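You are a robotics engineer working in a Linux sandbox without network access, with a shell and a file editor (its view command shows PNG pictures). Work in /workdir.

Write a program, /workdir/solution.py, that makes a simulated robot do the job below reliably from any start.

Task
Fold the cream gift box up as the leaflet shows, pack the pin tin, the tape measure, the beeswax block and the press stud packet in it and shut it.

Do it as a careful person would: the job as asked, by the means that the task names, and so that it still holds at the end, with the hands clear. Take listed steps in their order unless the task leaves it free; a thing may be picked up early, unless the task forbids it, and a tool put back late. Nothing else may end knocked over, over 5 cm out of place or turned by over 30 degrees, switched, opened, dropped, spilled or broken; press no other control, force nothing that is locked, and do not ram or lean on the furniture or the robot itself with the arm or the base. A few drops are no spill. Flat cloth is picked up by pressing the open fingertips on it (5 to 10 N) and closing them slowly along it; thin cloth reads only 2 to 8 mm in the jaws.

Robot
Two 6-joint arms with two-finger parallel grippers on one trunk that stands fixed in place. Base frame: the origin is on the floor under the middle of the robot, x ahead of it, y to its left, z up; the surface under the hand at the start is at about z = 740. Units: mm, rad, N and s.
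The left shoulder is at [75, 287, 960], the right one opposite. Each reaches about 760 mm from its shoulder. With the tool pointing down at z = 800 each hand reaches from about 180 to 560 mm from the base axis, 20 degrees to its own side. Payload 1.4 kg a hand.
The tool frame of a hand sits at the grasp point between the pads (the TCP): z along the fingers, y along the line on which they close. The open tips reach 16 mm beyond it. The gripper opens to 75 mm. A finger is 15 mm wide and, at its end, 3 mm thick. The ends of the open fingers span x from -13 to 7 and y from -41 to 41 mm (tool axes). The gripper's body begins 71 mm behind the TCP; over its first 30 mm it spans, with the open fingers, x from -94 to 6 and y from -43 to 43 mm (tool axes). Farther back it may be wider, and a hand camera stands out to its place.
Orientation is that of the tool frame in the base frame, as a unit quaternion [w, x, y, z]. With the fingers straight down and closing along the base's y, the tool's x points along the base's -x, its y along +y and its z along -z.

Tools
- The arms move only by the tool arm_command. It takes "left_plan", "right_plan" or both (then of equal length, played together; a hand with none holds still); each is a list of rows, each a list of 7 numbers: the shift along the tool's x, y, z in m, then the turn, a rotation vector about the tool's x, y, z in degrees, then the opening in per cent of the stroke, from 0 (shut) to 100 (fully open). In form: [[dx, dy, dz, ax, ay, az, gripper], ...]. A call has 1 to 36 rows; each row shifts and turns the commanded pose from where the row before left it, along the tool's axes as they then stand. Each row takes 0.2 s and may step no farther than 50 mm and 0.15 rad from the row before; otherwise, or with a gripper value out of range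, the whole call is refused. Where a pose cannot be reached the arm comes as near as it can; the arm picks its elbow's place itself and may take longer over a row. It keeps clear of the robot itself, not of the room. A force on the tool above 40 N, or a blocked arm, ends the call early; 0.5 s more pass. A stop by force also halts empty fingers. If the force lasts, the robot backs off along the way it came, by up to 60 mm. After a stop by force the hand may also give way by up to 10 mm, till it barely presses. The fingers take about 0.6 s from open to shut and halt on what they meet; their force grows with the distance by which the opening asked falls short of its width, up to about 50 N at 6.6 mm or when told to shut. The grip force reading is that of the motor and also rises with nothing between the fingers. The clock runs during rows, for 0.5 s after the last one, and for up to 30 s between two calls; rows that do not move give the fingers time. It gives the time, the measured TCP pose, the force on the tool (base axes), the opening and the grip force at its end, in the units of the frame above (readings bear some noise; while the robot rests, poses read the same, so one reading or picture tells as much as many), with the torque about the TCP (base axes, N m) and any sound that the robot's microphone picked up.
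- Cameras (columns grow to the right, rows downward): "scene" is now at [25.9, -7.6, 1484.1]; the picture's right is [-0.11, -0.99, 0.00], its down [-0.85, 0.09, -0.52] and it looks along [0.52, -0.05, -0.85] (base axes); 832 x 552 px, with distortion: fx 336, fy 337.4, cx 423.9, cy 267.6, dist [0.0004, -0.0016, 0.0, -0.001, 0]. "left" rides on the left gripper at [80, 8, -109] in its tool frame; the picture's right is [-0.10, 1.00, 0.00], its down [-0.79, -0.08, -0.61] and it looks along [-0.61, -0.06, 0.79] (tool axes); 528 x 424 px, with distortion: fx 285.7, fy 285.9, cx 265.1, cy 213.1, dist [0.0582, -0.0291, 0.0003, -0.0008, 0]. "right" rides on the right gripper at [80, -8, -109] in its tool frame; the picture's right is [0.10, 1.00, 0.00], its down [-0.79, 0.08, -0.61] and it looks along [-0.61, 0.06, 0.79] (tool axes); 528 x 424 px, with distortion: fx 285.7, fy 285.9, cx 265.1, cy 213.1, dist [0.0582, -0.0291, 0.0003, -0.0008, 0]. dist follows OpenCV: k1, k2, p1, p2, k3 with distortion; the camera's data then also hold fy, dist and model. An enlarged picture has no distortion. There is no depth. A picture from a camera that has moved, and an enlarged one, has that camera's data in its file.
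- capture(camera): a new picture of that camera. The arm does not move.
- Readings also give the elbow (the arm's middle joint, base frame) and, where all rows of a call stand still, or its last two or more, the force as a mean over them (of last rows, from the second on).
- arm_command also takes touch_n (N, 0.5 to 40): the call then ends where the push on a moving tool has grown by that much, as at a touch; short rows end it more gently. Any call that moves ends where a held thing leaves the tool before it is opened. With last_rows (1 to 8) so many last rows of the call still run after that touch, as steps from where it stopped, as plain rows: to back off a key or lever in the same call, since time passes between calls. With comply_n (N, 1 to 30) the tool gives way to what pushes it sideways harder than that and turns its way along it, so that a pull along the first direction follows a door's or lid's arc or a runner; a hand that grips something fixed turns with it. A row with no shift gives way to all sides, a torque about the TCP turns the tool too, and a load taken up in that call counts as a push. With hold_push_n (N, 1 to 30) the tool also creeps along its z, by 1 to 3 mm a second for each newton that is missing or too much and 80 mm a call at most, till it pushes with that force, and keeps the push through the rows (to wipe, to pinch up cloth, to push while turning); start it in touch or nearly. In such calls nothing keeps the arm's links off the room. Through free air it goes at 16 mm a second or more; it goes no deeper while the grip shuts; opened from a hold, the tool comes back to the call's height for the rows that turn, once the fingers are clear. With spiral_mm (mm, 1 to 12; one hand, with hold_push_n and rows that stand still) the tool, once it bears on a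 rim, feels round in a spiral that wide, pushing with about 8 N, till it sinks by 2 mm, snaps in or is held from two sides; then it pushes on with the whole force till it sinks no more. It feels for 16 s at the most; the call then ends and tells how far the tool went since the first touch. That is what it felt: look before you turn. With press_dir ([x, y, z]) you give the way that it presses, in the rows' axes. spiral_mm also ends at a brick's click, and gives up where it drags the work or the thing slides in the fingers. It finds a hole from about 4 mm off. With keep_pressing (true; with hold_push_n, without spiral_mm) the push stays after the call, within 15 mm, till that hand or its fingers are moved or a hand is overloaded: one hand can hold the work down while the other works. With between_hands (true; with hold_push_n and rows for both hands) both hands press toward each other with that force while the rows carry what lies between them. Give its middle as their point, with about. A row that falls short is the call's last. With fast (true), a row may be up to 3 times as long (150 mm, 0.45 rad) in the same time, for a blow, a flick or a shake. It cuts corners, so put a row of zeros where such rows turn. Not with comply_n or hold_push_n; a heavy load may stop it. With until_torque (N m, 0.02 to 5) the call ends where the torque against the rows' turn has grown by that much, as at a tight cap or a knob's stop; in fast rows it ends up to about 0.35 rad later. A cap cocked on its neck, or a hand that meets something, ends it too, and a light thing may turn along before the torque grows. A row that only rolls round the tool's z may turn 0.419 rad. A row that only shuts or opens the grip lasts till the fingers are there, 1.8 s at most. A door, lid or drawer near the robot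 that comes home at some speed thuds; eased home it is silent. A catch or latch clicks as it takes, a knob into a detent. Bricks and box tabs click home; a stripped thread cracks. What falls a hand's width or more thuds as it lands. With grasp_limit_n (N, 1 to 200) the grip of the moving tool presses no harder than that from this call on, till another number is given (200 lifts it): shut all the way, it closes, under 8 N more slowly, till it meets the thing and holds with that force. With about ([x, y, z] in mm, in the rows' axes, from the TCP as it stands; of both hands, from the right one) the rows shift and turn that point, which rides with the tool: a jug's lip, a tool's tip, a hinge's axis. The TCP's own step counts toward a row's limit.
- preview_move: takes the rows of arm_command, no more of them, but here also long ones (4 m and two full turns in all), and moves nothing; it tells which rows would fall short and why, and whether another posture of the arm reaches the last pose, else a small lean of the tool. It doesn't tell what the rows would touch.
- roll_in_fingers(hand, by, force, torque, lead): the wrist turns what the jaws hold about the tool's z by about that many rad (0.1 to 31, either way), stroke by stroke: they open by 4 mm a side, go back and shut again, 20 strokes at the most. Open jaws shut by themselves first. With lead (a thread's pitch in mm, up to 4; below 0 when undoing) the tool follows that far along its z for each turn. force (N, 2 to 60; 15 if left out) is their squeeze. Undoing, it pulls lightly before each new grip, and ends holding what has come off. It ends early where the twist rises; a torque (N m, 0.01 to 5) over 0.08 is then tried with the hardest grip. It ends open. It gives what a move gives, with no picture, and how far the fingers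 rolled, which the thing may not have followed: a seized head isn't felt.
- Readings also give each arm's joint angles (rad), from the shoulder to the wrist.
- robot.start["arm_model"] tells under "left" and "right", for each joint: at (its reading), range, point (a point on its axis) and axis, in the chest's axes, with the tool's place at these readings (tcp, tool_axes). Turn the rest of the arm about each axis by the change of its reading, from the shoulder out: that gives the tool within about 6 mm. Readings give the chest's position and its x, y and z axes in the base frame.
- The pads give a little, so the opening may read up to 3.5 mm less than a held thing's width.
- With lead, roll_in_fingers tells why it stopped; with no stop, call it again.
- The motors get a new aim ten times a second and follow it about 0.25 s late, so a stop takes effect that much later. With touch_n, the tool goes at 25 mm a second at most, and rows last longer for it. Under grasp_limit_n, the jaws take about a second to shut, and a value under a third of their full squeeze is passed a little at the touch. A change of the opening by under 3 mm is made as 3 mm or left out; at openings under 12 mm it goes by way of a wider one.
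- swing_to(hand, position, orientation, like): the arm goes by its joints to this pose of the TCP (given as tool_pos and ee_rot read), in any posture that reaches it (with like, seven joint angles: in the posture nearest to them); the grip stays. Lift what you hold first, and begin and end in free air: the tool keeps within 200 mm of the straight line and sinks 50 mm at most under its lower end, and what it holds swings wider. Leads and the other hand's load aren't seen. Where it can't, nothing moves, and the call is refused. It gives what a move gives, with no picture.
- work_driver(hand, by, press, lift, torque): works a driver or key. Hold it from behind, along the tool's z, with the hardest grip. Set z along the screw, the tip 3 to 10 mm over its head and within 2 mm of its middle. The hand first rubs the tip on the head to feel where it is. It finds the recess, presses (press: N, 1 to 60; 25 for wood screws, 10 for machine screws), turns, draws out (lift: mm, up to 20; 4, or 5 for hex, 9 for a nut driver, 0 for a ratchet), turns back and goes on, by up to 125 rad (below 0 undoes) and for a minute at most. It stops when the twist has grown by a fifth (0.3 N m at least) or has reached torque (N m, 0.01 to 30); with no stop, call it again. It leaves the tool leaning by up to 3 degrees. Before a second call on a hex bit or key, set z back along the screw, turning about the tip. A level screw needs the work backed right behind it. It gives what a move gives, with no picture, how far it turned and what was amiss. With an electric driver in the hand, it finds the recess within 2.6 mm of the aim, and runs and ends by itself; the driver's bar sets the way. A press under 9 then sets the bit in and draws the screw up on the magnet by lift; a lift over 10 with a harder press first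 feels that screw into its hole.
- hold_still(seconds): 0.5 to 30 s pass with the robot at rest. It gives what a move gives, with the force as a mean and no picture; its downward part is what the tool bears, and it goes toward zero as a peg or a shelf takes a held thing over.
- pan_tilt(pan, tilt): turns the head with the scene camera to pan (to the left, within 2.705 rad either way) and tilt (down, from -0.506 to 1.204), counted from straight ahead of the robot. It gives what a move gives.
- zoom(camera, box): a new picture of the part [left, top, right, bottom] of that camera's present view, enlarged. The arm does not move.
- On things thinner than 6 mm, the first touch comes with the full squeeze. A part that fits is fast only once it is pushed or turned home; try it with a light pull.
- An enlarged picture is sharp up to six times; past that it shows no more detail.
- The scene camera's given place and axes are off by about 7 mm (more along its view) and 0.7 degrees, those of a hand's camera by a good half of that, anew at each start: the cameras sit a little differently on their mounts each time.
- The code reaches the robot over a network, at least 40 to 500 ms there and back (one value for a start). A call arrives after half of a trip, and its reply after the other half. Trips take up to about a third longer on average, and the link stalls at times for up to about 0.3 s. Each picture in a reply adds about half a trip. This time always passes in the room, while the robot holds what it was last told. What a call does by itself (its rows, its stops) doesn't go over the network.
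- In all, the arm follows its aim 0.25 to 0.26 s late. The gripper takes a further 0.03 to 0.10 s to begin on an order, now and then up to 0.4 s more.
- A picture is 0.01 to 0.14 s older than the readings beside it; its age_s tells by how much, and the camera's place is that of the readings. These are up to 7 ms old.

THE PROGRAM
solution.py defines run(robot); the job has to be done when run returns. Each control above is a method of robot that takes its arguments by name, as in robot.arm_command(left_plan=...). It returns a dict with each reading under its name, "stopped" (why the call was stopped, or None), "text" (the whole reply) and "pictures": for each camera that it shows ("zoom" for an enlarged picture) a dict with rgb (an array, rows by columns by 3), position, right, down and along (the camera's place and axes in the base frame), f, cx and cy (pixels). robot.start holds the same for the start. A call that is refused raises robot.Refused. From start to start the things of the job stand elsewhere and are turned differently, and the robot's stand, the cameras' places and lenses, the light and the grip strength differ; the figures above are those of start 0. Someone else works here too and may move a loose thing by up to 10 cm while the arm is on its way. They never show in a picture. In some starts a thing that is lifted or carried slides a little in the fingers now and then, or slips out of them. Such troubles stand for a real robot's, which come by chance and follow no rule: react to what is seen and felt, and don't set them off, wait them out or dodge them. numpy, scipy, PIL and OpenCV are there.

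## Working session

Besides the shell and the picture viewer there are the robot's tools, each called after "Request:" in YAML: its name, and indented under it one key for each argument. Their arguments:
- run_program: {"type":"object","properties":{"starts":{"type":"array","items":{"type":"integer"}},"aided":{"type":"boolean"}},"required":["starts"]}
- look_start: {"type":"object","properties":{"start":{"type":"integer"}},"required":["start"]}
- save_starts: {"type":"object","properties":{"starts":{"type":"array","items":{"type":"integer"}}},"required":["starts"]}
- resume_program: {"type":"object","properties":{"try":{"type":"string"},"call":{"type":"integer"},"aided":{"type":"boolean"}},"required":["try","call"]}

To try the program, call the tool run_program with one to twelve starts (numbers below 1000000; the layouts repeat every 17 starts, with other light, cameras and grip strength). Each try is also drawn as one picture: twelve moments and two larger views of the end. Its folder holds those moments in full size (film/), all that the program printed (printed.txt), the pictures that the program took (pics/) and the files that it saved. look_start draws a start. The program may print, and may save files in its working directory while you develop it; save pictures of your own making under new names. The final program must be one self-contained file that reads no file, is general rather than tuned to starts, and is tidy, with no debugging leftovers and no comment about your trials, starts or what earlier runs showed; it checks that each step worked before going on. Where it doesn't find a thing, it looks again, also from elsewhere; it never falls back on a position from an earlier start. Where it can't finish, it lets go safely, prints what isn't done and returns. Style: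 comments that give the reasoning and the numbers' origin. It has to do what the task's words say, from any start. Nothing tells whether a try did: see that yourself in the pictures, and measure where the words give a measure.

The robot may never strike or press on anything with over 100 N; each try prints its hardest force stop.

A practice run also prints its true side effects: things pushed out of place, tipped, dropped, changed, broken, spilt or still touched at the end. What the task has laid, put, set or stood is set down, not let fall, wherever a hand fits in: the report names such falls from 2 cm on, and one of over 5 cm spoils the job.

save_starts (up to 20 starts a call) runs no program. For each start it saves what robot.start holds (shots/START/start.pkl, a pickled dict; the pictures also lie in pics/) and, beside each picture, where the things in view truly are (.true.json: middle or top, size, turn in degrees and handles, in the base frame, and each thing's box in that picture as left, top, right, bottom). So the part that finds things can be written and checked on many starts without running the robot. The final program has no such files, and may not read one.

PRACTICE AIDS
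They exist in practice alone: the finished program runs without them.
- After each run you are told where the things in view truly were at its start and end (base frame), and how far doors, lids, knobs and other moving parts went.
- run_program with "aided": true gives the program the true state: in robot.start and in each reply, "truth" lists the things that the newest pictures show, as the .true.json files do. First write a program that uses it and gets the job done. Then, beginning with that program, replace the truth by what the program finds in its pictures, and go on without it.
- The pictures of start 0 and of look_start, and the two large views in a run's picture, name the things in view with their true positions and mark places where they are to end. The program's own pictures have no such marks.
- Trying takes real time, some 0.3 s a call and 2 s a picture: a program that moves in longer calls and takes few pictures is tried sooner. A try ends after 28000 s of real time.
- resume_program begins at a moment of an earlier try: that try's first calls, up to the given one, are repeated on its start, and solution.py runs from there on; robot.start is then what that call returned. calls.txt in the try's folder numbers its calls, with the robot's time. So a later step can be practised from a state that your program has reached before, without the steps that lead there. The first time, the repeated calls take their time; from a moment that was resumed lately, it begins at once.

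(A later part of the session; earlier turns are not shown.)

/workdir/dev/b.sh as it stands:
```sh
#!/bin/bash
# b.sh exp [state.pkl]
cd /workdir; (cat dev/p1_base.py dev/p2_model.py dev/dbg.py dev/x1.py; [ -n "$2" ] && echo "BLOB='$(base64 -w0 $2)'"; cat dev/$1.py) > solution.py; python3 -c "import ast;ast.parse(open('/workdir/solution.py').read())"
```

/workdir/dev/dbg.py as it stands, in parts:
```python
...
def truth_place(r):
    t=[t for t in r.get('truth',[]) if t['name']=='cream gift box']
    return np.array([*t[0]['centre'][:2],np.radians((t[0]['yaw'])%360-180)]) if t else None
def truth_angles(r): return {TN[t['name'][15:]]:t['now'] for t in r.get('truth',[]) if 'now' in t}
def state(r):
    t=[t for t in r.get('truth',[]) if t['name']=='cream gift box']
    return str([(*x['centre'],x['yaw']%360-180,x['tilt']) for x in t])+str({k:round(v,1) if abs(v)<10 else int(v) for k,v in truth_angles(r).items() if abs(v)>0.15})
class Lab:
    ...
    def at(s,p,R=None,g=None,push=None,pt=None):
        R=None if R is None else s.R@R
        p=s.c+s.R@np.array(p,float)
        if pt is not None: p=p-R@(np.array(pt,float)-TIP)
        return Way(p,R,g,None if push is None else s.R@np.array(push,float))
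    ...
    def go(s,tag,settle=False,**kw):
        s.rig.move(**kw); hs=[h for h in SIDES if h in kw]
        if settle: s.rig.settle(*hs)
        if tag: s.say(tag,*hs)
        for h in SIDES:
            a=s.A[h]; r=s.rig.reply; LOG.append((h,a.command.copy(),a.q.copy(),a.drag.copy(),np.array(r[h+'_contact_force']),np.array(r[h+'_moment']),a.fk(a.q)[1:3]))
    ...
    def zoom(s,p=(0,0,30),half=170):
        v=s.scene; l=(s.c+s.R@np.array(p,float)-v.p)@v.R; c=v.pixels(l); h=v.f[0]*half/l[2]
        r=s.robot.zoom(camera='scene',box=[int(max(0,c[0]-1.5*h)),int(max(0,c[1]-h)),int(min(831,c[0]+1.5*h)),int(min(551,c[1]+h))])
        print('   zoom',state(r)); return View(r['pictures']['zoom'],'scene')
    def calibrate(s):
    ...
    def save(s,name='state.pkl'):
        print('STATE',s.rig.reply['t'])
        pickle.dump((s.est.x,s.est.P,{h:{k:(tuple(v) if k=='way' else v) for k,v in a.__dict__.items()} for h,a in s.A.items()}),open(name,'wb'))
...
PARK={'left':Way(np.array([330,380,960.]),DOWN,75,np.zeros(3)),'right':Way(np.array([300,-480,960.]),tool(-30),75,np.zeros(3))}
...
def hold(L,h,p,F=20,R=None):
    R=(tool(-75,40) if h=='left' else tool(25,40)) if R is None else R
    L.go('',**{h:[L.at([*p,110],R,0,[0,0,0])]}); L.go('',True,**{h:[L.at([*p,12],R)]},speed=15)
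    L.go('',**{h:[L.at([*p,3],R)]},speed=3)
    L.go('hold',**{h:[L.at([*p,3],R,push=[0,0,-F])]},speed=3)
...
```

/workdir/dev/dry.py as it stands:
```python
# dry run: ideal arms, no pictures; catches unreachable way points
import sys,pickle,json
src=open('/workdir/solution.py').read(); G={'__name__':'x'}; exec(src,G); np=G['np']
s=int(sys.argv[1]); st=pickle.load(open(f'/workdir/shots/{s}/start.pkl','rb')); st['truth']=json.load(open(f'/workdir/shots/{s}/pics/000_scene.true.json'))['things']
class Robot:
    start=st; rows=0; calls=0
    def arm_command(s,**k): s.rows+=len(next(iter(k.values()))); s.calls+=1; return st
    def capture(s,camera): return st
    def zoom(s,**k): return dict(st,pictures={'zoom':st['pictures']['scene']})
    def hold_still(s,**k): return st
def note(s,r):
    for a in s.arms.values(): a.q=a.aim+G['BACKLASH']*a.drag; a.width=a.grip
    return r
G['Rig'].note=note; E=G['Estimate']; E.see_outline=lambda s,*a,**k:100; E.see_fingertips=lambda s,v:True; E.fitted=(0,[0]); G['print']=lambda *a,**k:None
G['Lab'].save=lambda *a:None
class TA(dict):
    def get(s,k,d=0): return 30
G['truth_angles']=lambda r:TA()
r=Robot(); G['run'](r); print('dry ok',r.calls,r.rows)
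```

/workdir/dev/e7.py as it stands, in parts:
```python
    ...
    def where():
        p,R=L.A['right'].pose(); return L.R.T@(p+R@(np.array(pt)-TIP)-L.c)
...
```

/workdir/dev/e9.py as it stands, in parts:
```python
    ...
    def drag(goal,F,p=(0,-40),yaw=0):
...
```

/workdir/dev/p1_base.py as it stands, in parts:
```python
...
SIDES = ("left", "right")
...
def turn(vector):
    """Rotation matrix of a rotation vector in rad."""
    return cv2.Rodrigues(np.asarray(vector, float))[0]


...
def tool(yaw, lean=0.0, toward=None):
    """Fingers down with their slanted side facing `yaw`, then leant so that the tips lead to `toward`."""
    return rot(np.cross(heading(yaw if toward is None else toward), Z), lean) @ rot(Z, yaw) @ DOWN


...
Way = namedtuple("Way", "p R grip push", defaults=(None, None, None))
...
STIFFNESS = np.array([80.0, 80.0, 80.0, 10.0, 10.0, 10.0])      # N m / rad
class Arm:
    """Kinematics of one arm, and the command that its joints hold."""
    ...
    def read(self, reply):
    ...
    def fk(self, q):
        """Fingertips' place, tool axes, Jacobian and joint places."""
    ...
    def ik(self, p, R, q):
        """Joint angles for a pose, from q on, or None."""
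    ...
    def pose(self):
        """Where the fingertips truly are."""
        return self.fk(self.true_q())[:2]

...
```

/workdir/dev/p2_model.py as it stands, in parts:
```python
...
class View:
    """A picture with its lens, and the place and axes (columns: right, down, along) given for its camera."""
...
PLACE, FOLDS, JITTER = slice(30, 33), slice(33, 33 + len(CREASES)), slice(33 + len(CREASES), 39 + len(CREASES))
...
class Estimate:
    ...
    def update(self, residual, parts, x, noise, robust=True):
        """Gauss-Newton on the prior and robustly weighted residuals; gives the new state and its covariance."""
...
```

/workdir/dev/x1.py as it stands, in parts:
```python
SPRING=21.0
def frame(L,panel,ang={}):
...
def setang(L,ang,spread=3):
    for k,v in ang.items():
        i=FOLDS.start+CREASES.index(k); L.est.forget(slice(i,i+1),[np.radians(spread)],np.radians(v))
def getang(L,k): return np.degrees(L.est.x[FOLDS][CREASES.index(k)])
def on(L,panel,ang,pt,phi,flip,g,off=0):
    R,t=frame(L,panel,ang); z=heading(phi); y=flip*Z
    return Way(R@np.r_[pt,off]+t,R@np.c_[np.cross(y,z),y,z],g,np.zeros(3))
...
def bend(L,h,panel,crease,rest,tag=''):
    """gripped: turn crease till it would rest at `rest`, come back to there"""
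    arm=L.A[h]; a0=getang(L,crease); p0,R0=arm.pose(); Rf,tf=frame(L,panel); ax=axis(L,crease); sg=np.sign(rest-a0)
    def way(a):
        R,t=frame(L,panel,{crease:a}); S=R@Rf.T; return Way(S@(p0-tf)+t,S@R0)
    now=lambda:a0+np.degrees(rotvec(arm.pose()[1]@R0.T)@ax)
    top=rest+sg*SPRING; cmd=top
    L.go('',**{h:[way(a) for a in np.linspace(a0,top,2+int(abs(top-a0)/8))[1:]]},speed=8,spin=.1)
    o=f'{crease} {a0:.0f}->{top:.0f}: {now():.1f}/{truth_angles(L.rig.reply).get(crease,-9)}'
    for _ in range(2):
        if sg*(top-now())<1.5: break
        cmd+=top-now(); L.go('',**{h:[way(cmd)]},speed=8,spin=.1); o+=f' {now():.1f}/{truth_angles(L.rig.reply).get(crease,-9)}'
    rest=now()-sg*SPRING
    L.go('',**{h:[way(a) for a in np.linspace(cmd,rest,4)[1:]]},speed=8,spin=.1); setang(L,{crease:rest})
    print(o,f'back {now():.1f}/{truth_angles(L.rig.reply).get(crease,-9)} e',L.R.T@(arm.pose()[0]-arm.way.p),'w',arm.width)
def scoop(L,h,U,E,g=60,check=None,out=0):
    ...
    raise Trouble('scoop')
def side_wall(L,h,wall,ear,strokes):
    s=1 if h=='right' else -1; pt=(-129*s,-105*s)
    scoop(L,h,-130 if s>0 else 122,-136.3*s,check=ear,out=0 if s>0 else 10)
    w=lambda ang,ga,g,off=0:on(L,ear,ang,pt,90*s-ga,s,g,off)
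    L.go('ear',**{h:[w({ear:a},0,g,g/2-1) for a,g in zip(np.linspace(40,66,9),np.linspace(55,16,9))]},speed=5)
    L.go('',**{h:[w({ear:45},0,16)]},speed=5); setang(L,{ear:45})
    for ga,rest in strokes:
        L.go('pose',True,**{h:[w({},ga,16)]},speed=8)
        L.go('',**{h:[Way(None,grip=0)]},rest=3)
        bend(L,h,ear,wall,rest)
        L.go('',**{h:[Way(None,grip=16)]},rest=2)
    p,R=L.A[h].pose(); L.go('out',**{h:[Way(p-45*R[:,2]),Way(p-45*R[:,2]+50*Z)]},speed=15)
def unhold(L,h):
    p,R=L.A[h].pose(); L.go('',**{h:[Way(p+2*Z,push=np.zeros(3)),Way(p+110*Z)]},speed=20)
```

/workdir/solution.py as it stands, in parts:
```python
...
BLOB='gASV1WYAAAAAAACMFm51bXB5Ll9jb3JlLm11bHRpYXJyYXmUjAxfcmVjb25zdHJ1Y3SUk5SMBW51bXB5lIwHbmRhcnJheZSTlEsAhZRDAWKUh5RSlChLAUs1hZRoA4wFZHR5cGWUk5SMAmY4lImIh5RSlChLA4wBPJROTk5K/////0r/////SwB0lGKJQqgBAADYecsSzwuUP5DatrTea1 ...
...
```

Request:
resume_program:
  try: "027_start1"
  call: 64
  aided: true

```text
start 1: the program crashed; ended at 237 s after 40 calls; force stops 0; side effects: kit box is still touched; kit box right back ear is still touched; picture: runs/031_start1/film.png
truly, at the start (base frame, mm): cream gift box middle [390.0, -72.0, 741.0], turned -171.0 degrees; pin tin middle [363.0, 257.0, 749.0], turned -130.0 degrees; cream gift box inside top [390.0, -73.0, 742.0], turned -171.0 degrees; tape measure middle [277.0, 201.0, 750.0], turned 71.0 degrees; beeswax block middle [636.0, 234.0, 749.0], turned 78.0 degrees; press stud packet middle [453.0, 190.0, 749.0], turned 133.0 degrees; cream gift box right front ear middle [251.0, 14.0, 741.0], turned to -0.0 degrees (shut 90.0, open 0.0); cream gift box right side middle [268.0, -91.0, 741.0], turned to 0.0 degrees (shut 90.0, open 0.0);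 cream gift box front wall middle [373.0, 34.0, 741.0], turned to -0.0 degrees (shut 90.0, open 0.0); cream gift box inner wall middle [364.0, 93.0, 741.0], turned to -0.0 degrees (shut 90.0, open 0.0); cream gift box wall top middle [368.0, 64.0, 741.0], turned to -0.0 degrees (shut 90.0, open 0.0); cream gift box right back ear middle [285.0, -196.0, 741.0], turned to 0.0 degrees (shut 90.0, open 0.0); cream gift box back wall middle [407.0, -177.0, 741.0], turned to -0.0 degrees (shut 90.0, open 0.0); cream gift box left front ear middle [495.0, 53.0, 741.0], turned to -0.0 degrees (shut 90.0, open 0.0); cream gift box left side middle [512.0, -52.0, 741.0], turned to 0.0 degrees (shut 90.0, open 0.0); cream gift box right lid wing middle [311.0, -301.0, 741.0], turned to 0.0 degrees (shut 90.0, open 0.0)
truly, at the end (base frame, mm): cream gift box middle [379.0, -109.0, 741.0], turned -172.0 degrees; pin tin middle [363.0, 257.0, 749.0], turned -130.0 degrees; cream gift box inside top [380.0, -111.0, 742.0], turned -172.0 degrees; tape measure middle [277.0, 201.0, 750.0], turned 71.0 degrees; beeswax block middle [636.0, 234.0, 749.0], turned 78.0 degrees; press stud packet middle [453.0, 190.0, 749.0], turned 133.0 degrees; cream gift box right back ear middle [282.0, -223.0, 770.0], turned to 44.5 degrees (shut 90.0, open 0.0); cream gift box front wall middle [364.0, -3.0, 741.0], turned to -0.0 degrees (shut 90.0, open 0.0); cream gift box wall top middle [359.0, 26.0, 741.0], turned to 0.1 degrees (shut 90.0, open 0.0); cream gift box right side middle [259.0, -127.0, 751.0], turned to 22.3 degrees (shut 90.0, open 0.0); cream gift box right front ear middle [244.0, -22.0, 751.0], turned to 0.0 degrees (shut 90.0, open 0.0); cream gift box inner wall middle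 [355.0, 55.0, 741.0], turned to -0.0 degrees (shut 90.0, open 0.0); cream gift box right lid wing middle [298.0, -338.0, 741.0], turned to 0.1 degrees (shut 90.0, open 0.0); cream gift box back wall middle [395.0, -215.0, 741.0], turned to 0.0 degrees (shut 90.0, open 0.0); cream gift box left side middle [502.0, -91.0, 741.0], turned to 0.0 degrees (shut 90.0, open 0.0); cream gift box left front ear middle [486.0, 14.0, 741.0], turned to 0.0 degrees (shut 90.0, open 0.0)
truly, parts that move: cream gift box right front ear turns from 90 (shut) to 0 (open) degrees: -0 at the start, -0 to -0 on the way, 0 at the end; cream gift box right side turns from 90 (shut) to 0 (open) degrees: 0 at the start, 0 to 49.9 on the way, 22.3 at the end; cream gift box front wall turns from 90 (shut) to 0 (open) degrees: -0 at the start, -0 to -0 on the way, -0 at the end; cream gift box inner wall turns from 90 (shut) to 0 (open) degrees: -0 at the start, -0 to -0 on the way, -0 at the end; cream gift box wall top turns from 90 (shut) to 0 (open) degrees: -0 at the start, -0 to 0.1 on the way, 0.1 at the end; cream gift box right back ear turns from 90 (shut) to 0 (open) degrees: 0 at the start, 0 to 64.6 on the way, 44.5 at the end; cream gift box back wall turns from 90 (shut) to 0 (open) degrees: -0 at the start, -0 to -0 on the way, 0 at the end; cream gift box left front ear turns from 90 (shut) to 0 (open) degrees: -0 at the start, -0 to -0 on the way, 0 at the end
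hold l:[-17.   43.6   1.6] e[-2.   3.6 -1.4] F[ 0 -1 19] w0  [(379.0, -109.0, 741.0, 9.0, 0)]{}
c [-0.1  4.   0.4] 0.053744876464696584
z0 -1.6 (-7.3 -1.6|0.0) (1.7 0.2|0.4) (1.8 4.7|4.8) (-8.8 4.4|0.8) 
 (-6.7 -0.0|0.8) (2.0 1.2|1.9) (2.1 4.6|5.2) (2.3 6.1|6.7) (2.2 6.4|6.9) (6.0 6.2|10.9) (14.7 7.9|18.1) (27.1 10.2|27.3)
ear r:[-128.   -82.3   29.2] e[ 1.  -0.1  0.3] F[ 5 -3 -3] w16  [(379.0, -109.0, 741.0, 8.0, 0)]{'near back ear': 64, 'near': 0.9}
pose r:[-129.1  -96.8   20.3] e[-0.1  0.  -0.1] F[-4  1  2] w16  [(379.0, -109.0, 741.0, 8.0, 0)]{'near back ear': 38, 'near': 0.8}
near 0->50: 49.4/49.9 back 28.2/28.7 e [ 0.9 -0.  -0.5] w 1.2
Traceback (most recent call last):
  File "solution.py", line 569, in run
    try: work(robot)
         ~~~~^^^^^^^
  File "solution.py", line 670, in work
    side_wall(L,'right','near','near back ear',((8,29),(45,62),(78,90)))
    ~~~~~~~~~^^^^^^^^^^^^^^^^^^^^^^^^^^^^^^^^^^^^^^^^^^^^^^^^^^^^^^^^^^^
  File "solution.py", line 659, in side_wall
    L.go('pose',True,**{h:[w({},ga,16)]},speed=8)
    ~~~~^^^^^^^^^^^^^^^^^^^^^^^^^^^^^^^^^^^^^^^^^
  File "solution.py", line 538, in go
    if settle: s.rig.settle(*hs)
               ~~~~~~~~~~~~^^^^^
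  File "solution.py", line 224, in settle
    self.move(rest=1, **{s: [Way(None)] for s in late})
    ~~~~~~~~~^^^^^^^^^^^^^^^^^^^^^^^^^^^^^^^^^^^^^^^^^^
  File "solution.py", line 206, in move
    raise Trouble(reply["stopped"] or [k for k in reply["text"].split("\n") if "out of reach" in k][0])
<run_path>.Trouble: right hand out of reach, approached as far as the arm can: row 1 (row 1: the arm would meet the robot's body; short by 5.0 mm and 0.017 rad)
```

```bash
cd /workdir
python3 - <<'E'
s=open('dev/x1.py').read()
s=s.replace("SPRING=21.0","SPRING=26.7\nLOOKS=[]\ndef look(L,cam,tag,p=(0,0,30),half=170):\n    r=L.robot.capture(camera=cam) if cam!='scene' else None\n    if r is None: v=L.zoom(p,half); r=L.last\n    else: v=View(r['pictures'][cam],cam)\n    L.rig.reply=r\n    LOOKS.append(dict(tag=tag,view=v.__dict__,x=L.est.x.copy(),P=L.est.P.copy(),arms={h:(a.q.copy(),a.drag.copy(),a.width) for h,a in L.A.items()},place=truth_place(r),ang=truth_angles(r),model={h:{k:getattr(a,k) for k in ('q0','points','axes','R0','tip0')} for h,a in L.A.items()})); pickle.dump(LOOKS,open('looks.pkl','wb')); return v")
a=s.index("    for ga,rest in strokes:"); b=s.index("    p,R=L.A[h].pose(); L.go('out'")
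s=s[:a]+"""    for n in range(7):
        th=getang(L,wall)
        if th>87: break
        L.go('',True,**{h:[w({},min(th+strokes,85),16)]},speed=8)
        L.go('',**{h:[Way(None,grip=0)]},rest=3)
        bend(L,h,ear,wall,min(90,th+54-SPRING))
        L.go('',**{h:[Way(None,grip=16)]},rest=2)
        look(L,h,wall); t=truth_angles(L.rig.reply); print('   rest',t.get(wall),t.get(ear)); setang(L,{wall:t.get(wall,getang(L,wall))})
"""+s[b:]
s=s.replace("zip(np.linspace(40,66,9)","zip(np.linspace(40,46+SPRING,9)")
s=s.replace("    w=lambda ang,ga,g,off=0","    look(L,h,'scooped')\n    w=lambda ang,ga,g,off=0")
open('dev/x1.py','w').write(s)
s=open('dev/dbg.py').read()
s=s.replace("print('   zoom',state(r)); return","print('   zoom',state(r)); s.last=r; return")
open('dev/dbg.py','w').write(s)
s=open('dev/dry.py').read()
s=s.replace("def get(s,k,d=0): return 30","def get(s,k,d=0): return d if d else 30\nG['look']=lambda *a,**k:None")
open('dev/dry.py','w').write(s)
E
cat > dev/e12.py <<'E'
def work(robot):
    L=Lab(robot,BLOB); at=L.at
    hold(L,'left',(-15,40),14,tool(-80,33))
    side_wall(L,'right','near','near back ear',6)
    unhold(L,'left'); L.go('',left=[at([60,150,130],tool(-40,20))]); look(L,'left','near up'); look(L,'scene','near up'); L.save('s1.pkl')
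    hold(L,'right',(15,-40),14,tool(55,28))
    side_wall(L,'left','far','far front ear',2)
    unhold(L,'right'); look(L,'left','walls up'); look(L,'right','walls up'); L.go('',**{h:[PARK[h]] for h in SIDES}); look(L,'scene','walls up'); L.save()
E
dev/b.sh e12 runs/027_start1/state.pkl; python3 dev/dry.py 1
```

```text
Traceback (most recent call last):
  File "/workdir/dev/dry.py", line 20, in <module>
    r=Robot(); G['run'](r); print('dry ok',r.calls,r.rows)
               ~~~~~~~~^^^
  File "<string>", line 569, in run
  File "<string>", line 684, in work
  File "<string>", line 669, in side_wall
  File "<string>", line 537, in go
  File "<string>", line 187, in move
  File "<string>", line 146, in commands
x.Trouble: the left hand cannot reach [452.  -1. 776.]
```

```bash
cd /workdir; python3 - <<'E'
s=open('dev/x1.py').read()
s=s.replace("""        L.go('',True,**{h:[w({},min(th+strokes,85),16)]},speed=8)""","""        ga=next(g for g in np.arange(min(th+6,85),th-25,-3) if can(L.A[h],w({},g,16))); print('   ga',ga)
        L.go('',True,**{h:[w({},ga,16)]},speed=8)""")
s=s.replace("min(90,th+54-SPRING)","min(90,ga+(48 if s>0 else 52)-SPRING)")
s=s.replace("def side_wall","""def can(arm,way):
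    q=arm.ik(way.p,way.R,arm.aim+arm.offset)
    return q is not None and q[2]>.6 and np.all(np.abs(q-arm.offset-arm.limits.mean(1))<np.ptp(arm.limits,axis=1)/2-.08)
def side_wall""")
open('dev/x1.py','w').write(s)
E
dev/b.sh e12 runs/027_start1/state.pkl; python3 dev/dry.py 1
```

```text
dry ok 83 608
```

Request:
resume_program:
  try: "027_start1"
  call: 64
  aided: true

```text
start 1: the program crashed; ended at 223 s after 34 calls; force stops 0; side effects: kit box is still touched; kit box right back ear is still touched; picture: runs/032_start1/film.png
truly, at the start (base frame, mm): cream gift box middle [390.0, -72.0, 741.0], turned -171.0 degrees; pin tin middle [363.0, 257.0, 749.0], turned -130.0 degrees; cream gift box inside top [390.0, -73.0, 742.0], turned -171.0 degrees; tape measure middle [277.0, 201.0, 750.0], turned 71.0 degrees; beeswax block middle [636.0, 234.0, 749.0], turned 78.0 degrees; press stud packet middle [453.0, 190.0, 749.0], turned 133.0 degrees; cream gift box right front ear middle [251.0, 14.0, 741.0], turned to -0.0 degrees (shut 90.0, open 0.0); cream gift box right side middle [268.0, -91.0, 741.0], turned to 0.0 degrees (shut 90.0, open 0.0); cream gift box front wall middle [373.0, 34.0, 741.0], turned to -0.0 degrees (shut 90.0, open 0.0); cream gift box inner wall middle [364.0, 93.0, 741.0], turned to -0.0 degrees (shut 90.0, open 0.0); cream gift box wall top middle [368.0, 64.0, 741.0], turned to -0.0 degrees (shut 90.0, open 0.0); cream gift box right back ear middle [285.0, -196.0, 741.0], turned to 0.0 degrees (shut 90.0, open 0.0); cream gift box back wall middle [407.0, -177.0, 741.0], turned to -0.0 degrees (shut 90.0, open 0.0); cream gift box left front ear middle [495.0, 53.0, 741.0], turned to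 -0.0 degrees (shut 90.0, open 0.0); cream gift box left side middle [512.0, -52.0, 741.0], turned to 0.0 degrees (shut 90.0, open 0.0); cream gift box right lid wing middle [311.0, -301.0, 741.0], turned to 0.0 degrees (shut 90.0, open 0.0)
truly, at the end (base frame, mm): cream gift box middle [379.0, -109.0, 741.0], turned -172.0 degrees; pin tin middle [363.0, 257.0, 749.0], turned -130.0 degrees; cream gift box inside top [379.0, -111.0, 742.0], turned -172.0 degrees; tape measure middle [277.0, 201.0, 750.0], turned 71.0 degrees; beeswax block middle [636.0, 234.0, 749.0], turned 78.0 degrees; press stud packet middle [453.0, 190.0, 749.0], turned 133.0 degrees; cream gift box right back ear middle [272.0, -224.0, 762.0], turned to 44.7 degrees (shut 90.0, open 0.0); cream gift box front wall middle [364.0, -3.0, 741.0], turned to 0.0 degrees (shut 90.0, open 0.0); cream gift box wall top middle [359.0, 26.0, 741.0], turned to 0.1 degrees (shut 90.0, open 0.0); cream gift box right lid wing middle [298.0, -338.0, 741.0], turned to 0.1 degrees (shut 90.0, open 0.0); cream gift box right side middle [257.0, -128.0, 741.0], turned to 0.2 degrees (shut 90.0, open 0.0); cream gift box inner wall middle [355.0, 55.0, 741.0], turned to -0.0 degrees (shut 90.0, open 0.0); cream gift box right front ear middle [242.0, -22.0, 741.0], turned to 0.0 degrees (shut 90.0, open 0.0); cream gift box back wall middle [395.0, -215.0, 741.0], turned to 0.0 degrees (shut 90.0, open 0.0); cream gift box left side middle [502.0, -91.0, 741.0], turned to 0.0 degrees (shut 90.0, open 0.0); cream gift box left front ear middle [486.0, 14.0, 741.0], turned to 0.0 degrees (shut 90.0, open 0.0)
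truly, parts that move: cream gift box right front ear turns from 90 (shut) to 0 (open) degrees: -0 at the start, -0 to -0 on the way, 0 at the end; cream gift box right side turns from 90 (shut) to 0 (open) degrees: 0 at the start, 0 to 0.5 on the way, 0.2 at the end; cream gift box front wall turns from 90 (shut) to 0 (open) degrees: -0 at the start, -0 to -0 on the way, 0 at the end; cream gift box inner wall turns from 90 (shut) to 0 (open) degrees: -0 at the start, -0 to -0 on the way, -0 at the end; cream gift box wall top turns from 90 (shut) to 0 (open) degrees: -0 at the start, -0 to 0.1 on the way, 0.1 at the end; cream gift box right back ear turns from 90 (shut) to 0 (open) degrees: 0 at the start, 0 to 70.1 on the way, 44.7 at the end; cream gift box back wall turns from 90 (shut) to 0 (open) degrees: -0 at the start, -0 to -0 on the way, 0 at the end; cream gift box left front ear turns from 90 (shut) to 0 (open) degrees: -0 at the start, -0 to -0 on the way, 0 at the end
hold l:[-16.1  42.1   1.4] e[-1.1  2.1 -1.6] F[ 1 -2 18] w0  [(379.0, -109.0, 741.0, 9.0, 0)]{}
c [-0.1  4.   0.4] 0.05355091312030447
z0 -1.7 (-6.9 -1.6|0.0) (2.4 0.1|0.4) (2.5 5.1|5.2) (-12.0 5.8|0.6) 
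 (-7.4 -0.1|0.6) (1.8 1.5|1.8) (2.3 5.1|5.3) (2.3 6.1|6.3) (2.4 6.8|7.4) (7.3 7.4|13.1) (14.5 7.7|17.8) (26.1 10.6|26.8)
ear r:[-128.2  -79.7   30.5] e[ 0.8 -0.9  1.1] F[ 3 -3 -3] w16  [(379.0, -109.0, 741.0, 8.0, 0)]{'near back ear': 70, 'near': 0.5}
   ga 6.000285022401106
Traceback (most recent call last):
  File "solution.py", line 569, in run
    try: work(robot)
         ~~~~^^^^^^^
  File "solution.py", line 685, in work
    side_wall(L,'right','near','near back ear',6)
    ~~~~~~~~~^^^^^^^^^^^^^^^^^^^^^^^^^^^^^^^^^^^^
  File "solution.py", line 675, in side_wall
    bend(L,h,ear,wall,min(90,ga+(48 if s>0 else 52)-SPRING))
    ~~~~^^^^^^^^^^^^^^^^^^^^^^^^^^^^^^^^^^^^^^^^^^^^^^^^^^^^
  File "solution.py", line 628, in bend
    L.go('',**{h:[way(a) for a in np.linspace(a0,top,2+int(abs(top-a0)/8))[1:]]},speed=8,spin=.1)
    ~~~~^^^^^^^^^^^^^^^^^^^^^^^^^^^^^^^^^^^^^^^^^^^^^^^^^^^^^^^^^^^^^^^^^^^^^^^^^^^^^^^^^^^^^^^^^
  File "solution.py", line 537, in go
    s.rig.move(**kw); hs=[h for h in SIDES if h in kw]
    ~~~~~~~~~~^^^^^^
  File "solution.py", line 187, in move
    plans = {side: self.arms[side].commands(t) for side, t in tracks.items()}
                   ~~~~~~~~~~~~~~~~~~~~~~~~^^^
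  File "solution.py", line 153, in commands
    raise Trouble(f"the {self.side} arm would pass a joint's end at {np.round(way.p)}")
<run_path>.Trouble: the right arm would pass a joint's end at [ 304. -221.  779.]
```

```bash
cd /workdir; python3 - <<'E'
s=open('dev/x1.py').read()
s=s.replace("    top=rest+sg*SPRING; cmd=top\n","    top=rest+sg*SPRING\n    while not can(arm,way(top+sg*2)): top-=sg*2\n    cmd=top\n")
s=s.replace("cmd+=top-now(); L.go","cmd+=np.clip(top-now(),-3,3); L.go")
open('dev/x1.py','w').write(s)
E
dev/b.sh e12 runs/027_start1/state.pkl; python3 dev/dry.py 1; cat > /tmp/d.py <<'E'
import re
s=open('/workdir/dev/dry.py').read().replace("G['print']=lambda *a,**k:None","G['print']=lambda *a,**k:print(*a) if '->' in str(a[0]) or 'ga' in str(a[0]) else None")
exec(s)
E
python3 /tmp/d.py 1 | cut -c1-60
```

```text
dry ok 83 610
   ga 6.000285022401106
near 0->48: 48.0/-9 back 21.3/-9 e [-0.  0.  0.] w 0
   ga 27.3002391216686
near 21->73: 73.3/-9 back 46.6/-9 e [-0. -0.  0.] w 0
   ga 52.600147762531606
near 47->97: 96.6/-9 back 69.9/-9 e [-0. -0.  0.] w 0
   ga 75.89999067226931
near 70->115: 114.7/-9 back 88.0/-9 e [-0. -0. -0.] w 0
   ga 5.999166987623282
far -0->58: 58.0/-9 back 31.3/-9 e [-0.  0. -0.] w 0
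   ga 37.29911787858782
far 31->89: 89.3/-9 back 62.6/-9 e [-0.  0. -0.] w 0
   ga 62.599060926918256
far 63->115: 114.6/-9 back 87.9/-9 e [-0.  0. -0.] w 0
dry ok 83 610
```

```bash
cd /workdir; sed -i 's/np.arange(min(th+6,85),th-25,-3)/np.arange(min(1.13*th+6,88),th-25,-3)/' dev/x1.py; dev/b.sh e12 runs/027_start1/state.pkl;  python3 /tmp/d.py 1 | cut -c1-60 | tr '\n' ' '
```

```text
   ga 6.00032207531325 near 0->48: 48.0/-9 back 21.3/-9 e [-0.  0.  0.] w 0    ga 30.06931207718479 near 21->76: 76.1/-9 back 49.4/-9 e [-0. -0.  0.] w 0    ga 61.787202088772176 near 49->104: 103.8/-9 back 77.1/-9 e [-0. -0.  0.] w 0    ga 88.0 near 77->117: 116.7/-9 back 90.0/-9 e [-0.  0. -0.] w 0    ga 5.999058696014308 far -0->58: 58.0/-9 back 31.3/-9 e [-0.  0. -0.] w 0    ga 38.367880833448694 far 31->90: 90.4/-9 back 63.7/-9 e [-0.  0. -0.] w 0    ga 62.94463890462022 far 64->115: 114.9/-9 back 88.2/-9 e [-0.  0. -0.] w 0 dry ok 83 609 
```

Request:
resume_program:
  try: "027_start1"
  call: 64
  aided: true

```text
start 1: the program crashed; ended at 334 s after 90 calls; force stops 0; side effects: none; picture: runs/033_start1/film.png
truly, at the start (base frame, mm): cream gift box middle [390.0, -72.0, 741.0], turned -171.0 degrees; pin tin middle [363.0, 257.0, 749.0], turned -130.0 degrees; cream gift box inside top [390.0, -73.0, 742.0], turned -171.0 degrees; tape measure middle [277.0, 201.0, 750.0], turned 71.0 degrees; beeswax block middle [636.0, 234.0, 749.0], turned 78.0 degrees; press stud packet middle [453.0, 190.0, 749.0], turned 133.0 degrees; cream gift box right front ear middle [251.0, 14.0, 741.0], turned to -0.0 degrees (shut 90.0, open 0.0); cream gift box right side middle [268.0, -91.0, 741.0], turned to 0.0 degrees (shut 90.0, open 0.0);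 cream gift box front wall middle [373.0, 34.0, 741.0], turned to -0.0 degrees (shut 90.0, open 0.0); cream gift box inner wall middle [364.0, 93.0, 741.0], turned to -0.0 degrees (shut 90.0, open 0.0); cream gift box wall top middle [368.0, 64.0, 741.0], turned to -0.0 degrees (shut 90.0, open 0.0); cream gift box right back ear middle [285.0, -196.0, 741.0], turned to 0.0 degrees (shut 90.0, open 0.0); cream gift box back wall middle [407.0, -177.0, 741.0], turned to -0.0 degrees (shut 90.0, open 0.0); cream gift box left front ear middle [495.0, 53.0, 741.0], turned to -0.0 degrees (shut 90.0, open 0.0); cream gift box left side middle [512.0, -52.0, 741.0], turned to 0.0 degrees (shut 90.0, open 0.0); cream gift box right lid wing middle [311.0, -301.0, 741.0], turned to 0.0 degrees (shut 90.0, open 0.0)
truly, at the end (base frame, mm): cream gift box middle [378.0, -114.0, 742.0], turned -178.0 degrees; pin tin middle [363.0, 257.0, 749.0], turned -130.0 degrees; cream gift box inside top [378.0, -116.0, 743.0], turned -178.0 degrees; tape measure middle [277.0, 201.0, 750.0], turned 71.0 degrees; beeswax block middle [636.0, 234.0, 749.0], turned 78.0 degrees; press stud packet middle [453.0, 190.0, 749.0], turned 133.0 degrees; cream gift box right back ear middle [286.0, -218.0, 776.0], turned to 35.7 degrees (shut 90.0, open 0.0); cream gift box inner wall middle [373.0, 52.0, 742.0], turned to -0.1 degrees (shut 90.0, open 0.0); cream gift box wall top middle [374.0, 23.0, 741.0], turned to 1.0 degrees (shut 90.0, open 0.0); cream gift box back wall middle [381.0, -222.0, 742.0], turned to -3.6 degrees (shut 90.0, open 0.0); cream gift box front wall middle [375.0, -7.0, 741.0], turned to 0.9 degrees (shut 90.0, open 0.0); cream gift box right side middle [268.0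, -117.0, 766.0], turned to 60.3 degrees (shut 90.0, open 0.0); cream gift box left front ear middle [498.0, -4.0, 741.0], turned to 1.1 degrees (shut 90.0, open 0.0); cream gift box lid middle [384.0, -325.0, 741.0], turned to 2.7 degrees (shut 90.0, open 0.0); cream gift box right lid wing middle [270.0, -332.0, 741.0], turned to 0.1 degrees (shut 90.0, open 0.0); cream gift box right front ear middle [265.0, -11.0, 764.0], turned to -1.5 degrees (shut 90.0, open 0.0)
truly, parts that move: cream gift box right front ear turns from 90 (shut) to 0 (open) degrees: -0 at the start, -8.8 to -0 on the way, -1.5 at the end; cream gift box right side turns from 90 (shut) to 0 (open) degrees: 0 at the start, 0 to 107 on the way, 60.3 at the end; cream gift box front wall turns from 90 (shut) to 0 (open) degrees: -0 at the start, -0 to 5.8 on the way, 0.9 at the end; cream gift box inner wall turns from 90 (shut) to 0 (open) degrees: -0 at the start, -0.1 to -0 on the way, -0.1 at the end; cream gift box wall top turns from 90 (shut) to 0 (open) degrees: -0 at the start, -0 to 3.2 on the way, 1 at the end; cream gift box right back ear turns from 90 (shut) to 0 (open) degrees: 0 at the start, 0 to 70.4 on the way, 35.7 at the end; cream gift box back wall turns from 90 (shut) to 0 (open) degrees: -0 at the start, -22.7 to 0.1 on the way, -3.6 at the end; cream gift box left front ear turns from 90 (shut) to 0 (open) degrees: -0 at the start, -0 to 1.3 on the way, 1.1 at the end
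hold l:[-16.9  43.7   1.5] e[-1.9  3.7 -1.5] F[ 1 -2 19] w0  [(379.0, -109.0, 741.0, 9.0, 0)]{}
c [-0.1  4.   0.4] 0.0528086118024898
z0 -1.6 (-7.6 -1.6|0.0) (2.2 0.3|0.5) (2.4 4.9|4.8) (-11.2 5.6|0.8) 
 (-7.3 -0.0|0.8) (1.8 0.7|1.5) (2.0 4.5|5.0) (2.4 6.1|6.6) (2.3 4.5|5.0) (8.6 7.2|14.1) (14.5 6.6|16.4) (25.7 9.9|26.3)
ear r:[-127.1  -79.3   30.8] e[ 1.9 -0.5  1.4] F[ 4 -2 -3] w16  [(379.0, -109.0, 741.0, 8.0, 0)]{'near back ear': 70, 'near': 0.7}
   ga 6.00032207531325
near 0->48: 47.3/47.6 back 20.8/21.1 e [ 0.5  0.  -0.4] w 1.2
   rest 21.0 36.4
   ga 29.729999999999997
near 21->76: 74.8/74.2 back 48.4/47.6 e [ 0.1 -0.   0. ] w 1.2
   rest 38.2 40.8
   ga 49.166
near 38->95: 94.6/93.3 back 68.3/67.1 e [-0.4  0.3  0.2] w 1.2
   rest 52.4 45.7
   ga 65.21199999999999
near 52->107: 107.2/101.6 back 80.6/75.2 e [-3.2  1.4  1. ] w 1.2
   rest 62.6 50.4
   ga 76.738
near 63->115: 115.3/107.0 back 88.8/81.4 e [-3.4  1.1  2. ] w 1.2
   rest 70.2 54.2
   ga 85.326
near 70->117: 117.1/106.3 back 91.2/81.1 e [-3.   0.4  3.9] w 1.6
   rest 72.9 57.8
   ga 88.0
near 73->117: 117.3/106.3 back 90.8/80.5 e [-1.6  0.4  4.2] w 1.6
   rest 72.4 56.1
out r:[ -72.7 -100.2  128.3] e[ 1.  -0.7 -0.6] F[ 0  1 -4] w16  [(378.0, -114.0, 741.0, 2.0, 0)]{'front': 0.7, 'rim': 1.0, 'near': 60, 'near front ear': -1.5, 'near back ear': 35, 'far': 0.2, 'far front ear': 1.1, 'lid': 2.6}
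   zoom [(378.0, -114.0, 742.0, 2.0, 1)]{'near back ear': 35, 'rim': 1.0, 'back': -3.6, 'front': 0.9, 'near': 60, 'far front ear': 1.1, 'lid': 2.7, 'near front ear': -1.5}
Traceback (most recent call last):
  File "solution.py", line 569, in run
    try: work(robot)
         ~~~~^^^^^^^
  File "solution.py", line 688, in work
    unhold(L,'left'); L.go('',left=[at([60,150,130],tool(-40,20))]); look(L,'left','near up'); look(L,'scene','near up'); L.save('s1.pkl')
                                                                                                                          ~~~~~~^^^^^^^^^^
  File "solution.py", line 560, in save
    print('STATE',s.rig.reply['t'])
                  ~~~~~~~~~~~^^^^^
KeyError: 't'
```

```bash
cd /workdir
sed -i "s/print('STATE',s.rig.reply\['t'\])/print('STATE',s.rig.reply.get('t'))/" dev/dbg.py
cat > dev/e13.py <<'E'
def work(robot):
    L=Lab(robot,BLOB); at=L.at; ear='near back ear'
    hold(L,'left',(-15,50),14,tool(-80,33))
    scoop(L,'right',-130,-136.3,check=ear)
    A=lambda:truth_angles(L.rig.reply).get(ear,-9)
    w=lambda ang,g,off:on(L,ear,{ear:ang},(-129,-105),90,1,g,off)
    L.go('',right=[w(a,60,29) for a in (45,60,75,85)],speed=5); p=A()
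    L.go('',right=[at([-129,-120,45],tool(0,20,90),60,pt=(0,-30,16)),at([-129,-150,90],tool(0,20,90),60)],speed=10); L.go('',right=[Way(None,grip=0)]); print('peak',p,'rest',A())
    R=tool(0,30,90)
    def P(a,off=3,s=48):
        t=np.radians(a); return at([-126,-77.3-s*np.cos(t)-off*np.sin(t),.8+s*np.sin(t)-off*np.cos(t)],R,0)
    for peak,wait in ((95,0),(95,0),(95,20),(125,0),(145,0),(145,20),(160,0),(175,0)):
        a0=A(); arc=np.arange(a0-15,peak+1,8)
        L.go('',right=[at([-126,-150,80],R,0),P(a0-15,12)]+[P(a) for a in arc]+[P(peak)],speed=8); p=A()
        if wait: L.rig.note(robot.hold_still(seconds=wait))
        p2=A()
        L.go('',right=[P(a) for a in arc[::-1]]+[P(a0-15,12),at([-126,-150,80],R,0)],speed=10); r=A()
        L.rig.note(robot.hold_still(seconds=5))
        print(peak,wait,'peak',p,p2,'rest',r,A(),'law %.1f'%(.66*(p2-16)))
E
dev/b.sh e13 runs/027_start1/state.pkl; python3 dev/dry.py 1
```

```text
dry ok 45 745
```

Request:
resume_program:
  try: "027_start1"
  call: 64
  aided: true

```text
start 1: the program ran to its end; ended at 395 s after 56 calls; force stops 0; side effects: kit box is still touched; picture: runs/034_start1/film.png
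truly, at the start (base frame, mm): cream gift box middle [390.0, -72.0, 741.0], turned -171.0 degrees; pin tin middle [363.0, 257.0, 749.0], turned -130.0 degrees; cream gift box inside top [390.0, -73.0, 742.0], turned -171.0 degrees; tape measure middle [277.0, 201.0, 750.0], turned 71.0 degrees; beeswax block middle [636.0, 234.0, 749.0], turned 78.0 degrees; press stud packet middle [453.0, 190.0, 749.0], turned 133.0 degrees; cream gift box right front ear middle [251.0, 14.0, 741.0], turned to -0.0 degrees (shut 90.0, open 0.0); cream gift box right side middle [268.0, -91.0, 741.0], turned to 0.0 degrees (shut 90.0, open 0.0); cream gift box front wall middle [373.0, 34.0, 741.0], turned to -0.0 degrees (shut 90.0, open 0.0); cream gift box inner wall middle [364.0, 93.0, 741.0], turned to -0.0 degrees (shut 90.0, open 0.0); cream gift box wall top middle [368.0, 64.0, 741.0], turned to -0.0 degrees (shut 90.0, open 0.0); cream gift box right back ear middle [285.0, -196.0, 741.0], turned to 0.0 degrees (shut 90.0, open 0.0); cream gift box back wall middle [407.0, -177.0, 741.0], turned to -0.0 degrees (shut 90.0, open 0.0); cream gift box left front ear middle [495.0, 53.0, 741.0], turned to -0.0 degrees (shut 90.0, open 0.0); cream gift box left side middle [512.0, -52.0, 741.0], turned to 0.0 degrees (shut 90.0, open 0.0); cream gift box right lid wing middle [311.0, -301.0, 741.0], turned to 0.0 degrees (shut 90.0, open 0.0)
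truly, at the end (base frame, mm): cream gift box middle [379.0, -109.0, 741.0], turned -172.0 degrees; pin tin middle [363.0, 257.0, 749.0], turned -130.0 degrees; cream gift box inside top [380.0, -111.0, 742.0], turned -172.0 degrees; tape measure middle [277.0, 201.0, 750.0], turned 71.0 degrees; beeswax block middle [636.0, 234.0, 749.0], turned 78.0 degrees; press stud packet middle [453.0, 190.0, 749.0], turned 133.0 degrees; cream gift box front wall middle [364.0, -3.0, 741.0], turned to 0.0 degrees (shut 90.0, open 0.0); cream gift box wall top middle [359.0, 26.0, 741.0], turned to 0.1 degrees (shut 90.0, open 0.0); cream gift box right back ear middle [268.0, -202.0, 770.0], turned to 93.3 degrees (shut 90.0, open 0.0); cream gift box right lid wing middle [298.0, -338.0, 741.0], turned to 0.0 degrees (shut 90.0, open 0.0); cream gift box inner wall middle [355.0, 55.0, 741.0], turned to -0.0 degrees (shut 90.0, open 0.0); cream gift box right front ear middle [242.0, -22.0, 741.0], turned to 0.0 degrees (shut 90.0, open 0.0); cream gift box right side middle [257.0, -127.0, 741.0], turned to 0.0 degrees (shut 90.0, open 0.0); cream gift box left front ear middle [486.0, 14.0, 741.0], turned to 0.0 degrees (shut 90.0, open 0.0); cream gift box left side middle [502.0, -91.0, 741.0], turned to 0.0 degrees (shut 90.0, open 0.0); cream gift box back wall middle [395.0, -215.0, 741.0], turned to 0.0 degrees (shut 90.0, open 0.0)
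truly, parts that move: cream gift box right front ear turns from 90 (shut) to 0 (open) degrees: -0 at the start, -0 to -0 on the way, 0 at the end; cream gift box right side turns from 90 (shut) to 0 (open) degrees: 0 at the start, 0 to 0.5 on the way, 0 at the end; cream gift box front wall turns from 90 (shut) to 0 (open) degrees: -0 at the start, -0 to -0 on the way, 0 at the end; cream gift box inner wall turns from 90 (shut) to 0 (open) degrees: -0 at the start, -0 to -0 on the way, -0 at the end; cream gift box wall top turns from 90 (shut) to 0 (open) degrees: -0 at the start, -0 to 0.1 on the way, 0.1 at the end; cream gift box right back ear turns from 90 (shut) to 0 (open) degrees: 0 at the start, 0 to 167.2 on the way, 93.3 at the end; cream gift box back wall turns from 90 (shut) to 0 (open) degrees: -0 at the start, -0 to -0 on the way, 0 at the end; cream gift box left front ear turns from 90 (shut) to 0 (open) degrees: -0 at the start, -0 to -0 on the way, 0 at the end
hold l:[-15.5  52.    1.5] e[-0.5  2.  -1.5] F[-1 -1 17] w0  [(379.0, -109.0, 741.0, 9.0, 0)]{}
c [-0.1  4.   0.4] 0.05413414228393278
z0 -1.5 (-6.7 -1.6|0.0) (2.3 0.4|0.5) (2.6 5.8|5.7) (-10.2 5.3|0.7) 
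 (-6.3 0.0|0.7) (2.0 0.4|1.2) (2.0 2.7|3.2) (2.7 5.1|5.6) (2.6 5.8|6.2) (8.4 7.4|13.8) (15.0 7.4|17.3) (27.2 10.1|26.9)
peak 81.3 rest 40.7
95 0 peak 90.8 90.8 rest 45.8 45.8 law 49.4
95 0 peak 91.2 91.2 rest 48.9 48.9 law 49.6
95 20 peak 90.6 92.0 rest 53.1 53.1 law 50.2
125 0 peak 118.4 118.4 rest 61.3 61.3 law 67.6
145 0 peak 138.3 138.3 rest 72.1 72.1 law 80.7
145 20 peak 136.0 137.5 rest 81.3 81.3 law 80.2
160 0 peak 151.3 151.3 rest 85.5 85.5 law 89.3
175 0 peak 167.2 167.2 rest 93.3 93.3 law 99.8
```

```bash
cd /workdir
cat > /tmp/a.py <<'E'
exec(open('/workdir/dev/t0.py').read())
np.set_printoptions(precision=2)
import sys
x,P,AA=pickle.load(open('runs/027_start1/state.pkl','rb'))
a=Arm.__new__(Arm); a.__dict__.update(AA['right']); Rb=turn(Z*x[PLACE][2]); c=np.r_[x[PLACE][:2],740]
log=[l for l in pickle.load(open('runs/033_start1/log.pkl','rb')) if l[0]=='right']
for i,(h,cmd,q,drag,F,M,_) in enumerate(log[19:48]):
    p,R,J,_=a.fk(q+a.offset); lead=np.abs(drag)*np.where(drag>0,a.lead[1],a.lead[0])
    tau=STIFFNESS*(cmd-q-lead); Jm=J.copy(); Jm[:3]/=1000; w=np.linalg.solve(Jm.T,tau)
    r=(p-(c+Rb@[-96,0,.8]))/1000; T=Rb.T@(w[3:]+np.cross(r,w[:3])); pl=Rb.T@(p-c); y=Rb.T@R[:,1]
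    print(i,pl.round(),'th %.0f'%np.degrees(np.arctan2(y[0],y[2])),'F',(Rb.T@w[:3]).round(1),'Tv %.2f'%T[1])
E
python3 /tmp/a.py
```

```text
0 [-127.  -79.   31.] th -1 F [ 3.5  0.6 -2.5] Tv 0.99
1 [-130. -100.   19.] th 1 F [ 4.6 -1.7 -4.2] Tv 1.09
2 [-129.  -96.   21.] th 1 F [ 4.4 -0.3 -4.2] Tv 0.99
3 [-130.  -96.   21.] th 1 F [ 2.9  0.4 -4.2] Tv 0.56
4 [-103.  -97.   38.] th 49 F [ 9.8 -2.1 -5.5] Tv 2.48
5 [-120.  -98.   31.] th 22 F [ 0.5  1.6 -1.2] Tv 0.06
6 [-121.  -97.   30.] th 22 F [ 3.1  0.  -1.6] Tv 0.69
7 [-118.  -98.   31.] th 21 F [ 1.7  0.7 -4.1] Tv 0.16
8 [-118. -100.   30.] th 21 F [ 1.6  1.2 -3.5] Tv 0.14
9 [-85. -98.  37.] th 75 F [14.2 -3.7 -6.8] Tv 3.68
10 [-102.  -99.   37.] th 49 F [ 3.7 -0.7 -2.8] Tv 0.92
11 [-103.  -99.   35.] th 48 F [ 7.9 -2.8 -2.8] Tv 1.99
12 [-111.  -97.   36.] th 39 F [ 4.1 -0.8 -5.8] Tv 0.69
13 [-111.  -98.   36.] th 39 F [ 4.  -0.2 -5.8] Tv 0.64
14 [-75. -97.  35.] th 95 F [13.6 -2.5 -6.6] Tv 3.80
15 [-92. -98.  39.] th 68 F [ 2.2  0.7 -2.3] Tv 0.57
16 [-91. -99.  37.] th 67 F [ 5.3 -0.2 -1.9] Tv 1.46
17 [-101.  -97.   40.] th 52 F [ 3.9  2.9 -6. ] Tv 0.55
18 [-100.  -98.   39.] th 53 F [ 6.5  0.3 -6.6] Tv 1.34
19 [-69. -97.  37.] th 107 F [14.5 -1.2 -8.9] Tv 4.52
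20 [-85. -97.  38.] th 78 F [ 1.7  3.4 -1.8] Tv 0.37
21 [-81. -97.  36.] th 78 F [ 4.6  1.9 -0.8] Tv 1.30
22 [-94. -96.  38.] th 63 F [ 5.8 -0.4 -4.2] Tv 1.35
23 [-94. -96.  38.] th 63 F [ 5.9 -0.5 -4. ] Tv 1.41
24 [-69. -96.  36.] th 115 F [16.2 -0.2 -9.7] Tv 5.08
25 [-81. -96.  36.] th 86 F [ 3.2  3.7 -3.1] Tv 0.85
26 [-76. -96.  34.] th 86 F [ 3.9  2.9 -2.4] Tv 1.15
27 [-90. -94.  39.] th 70 F [ 5.1 -0.4 -4.8] Tv 1.15
28 [-91. -95.  39.] th 69 F [ 5.6  0.5 -4.6] Tv 1.35
```

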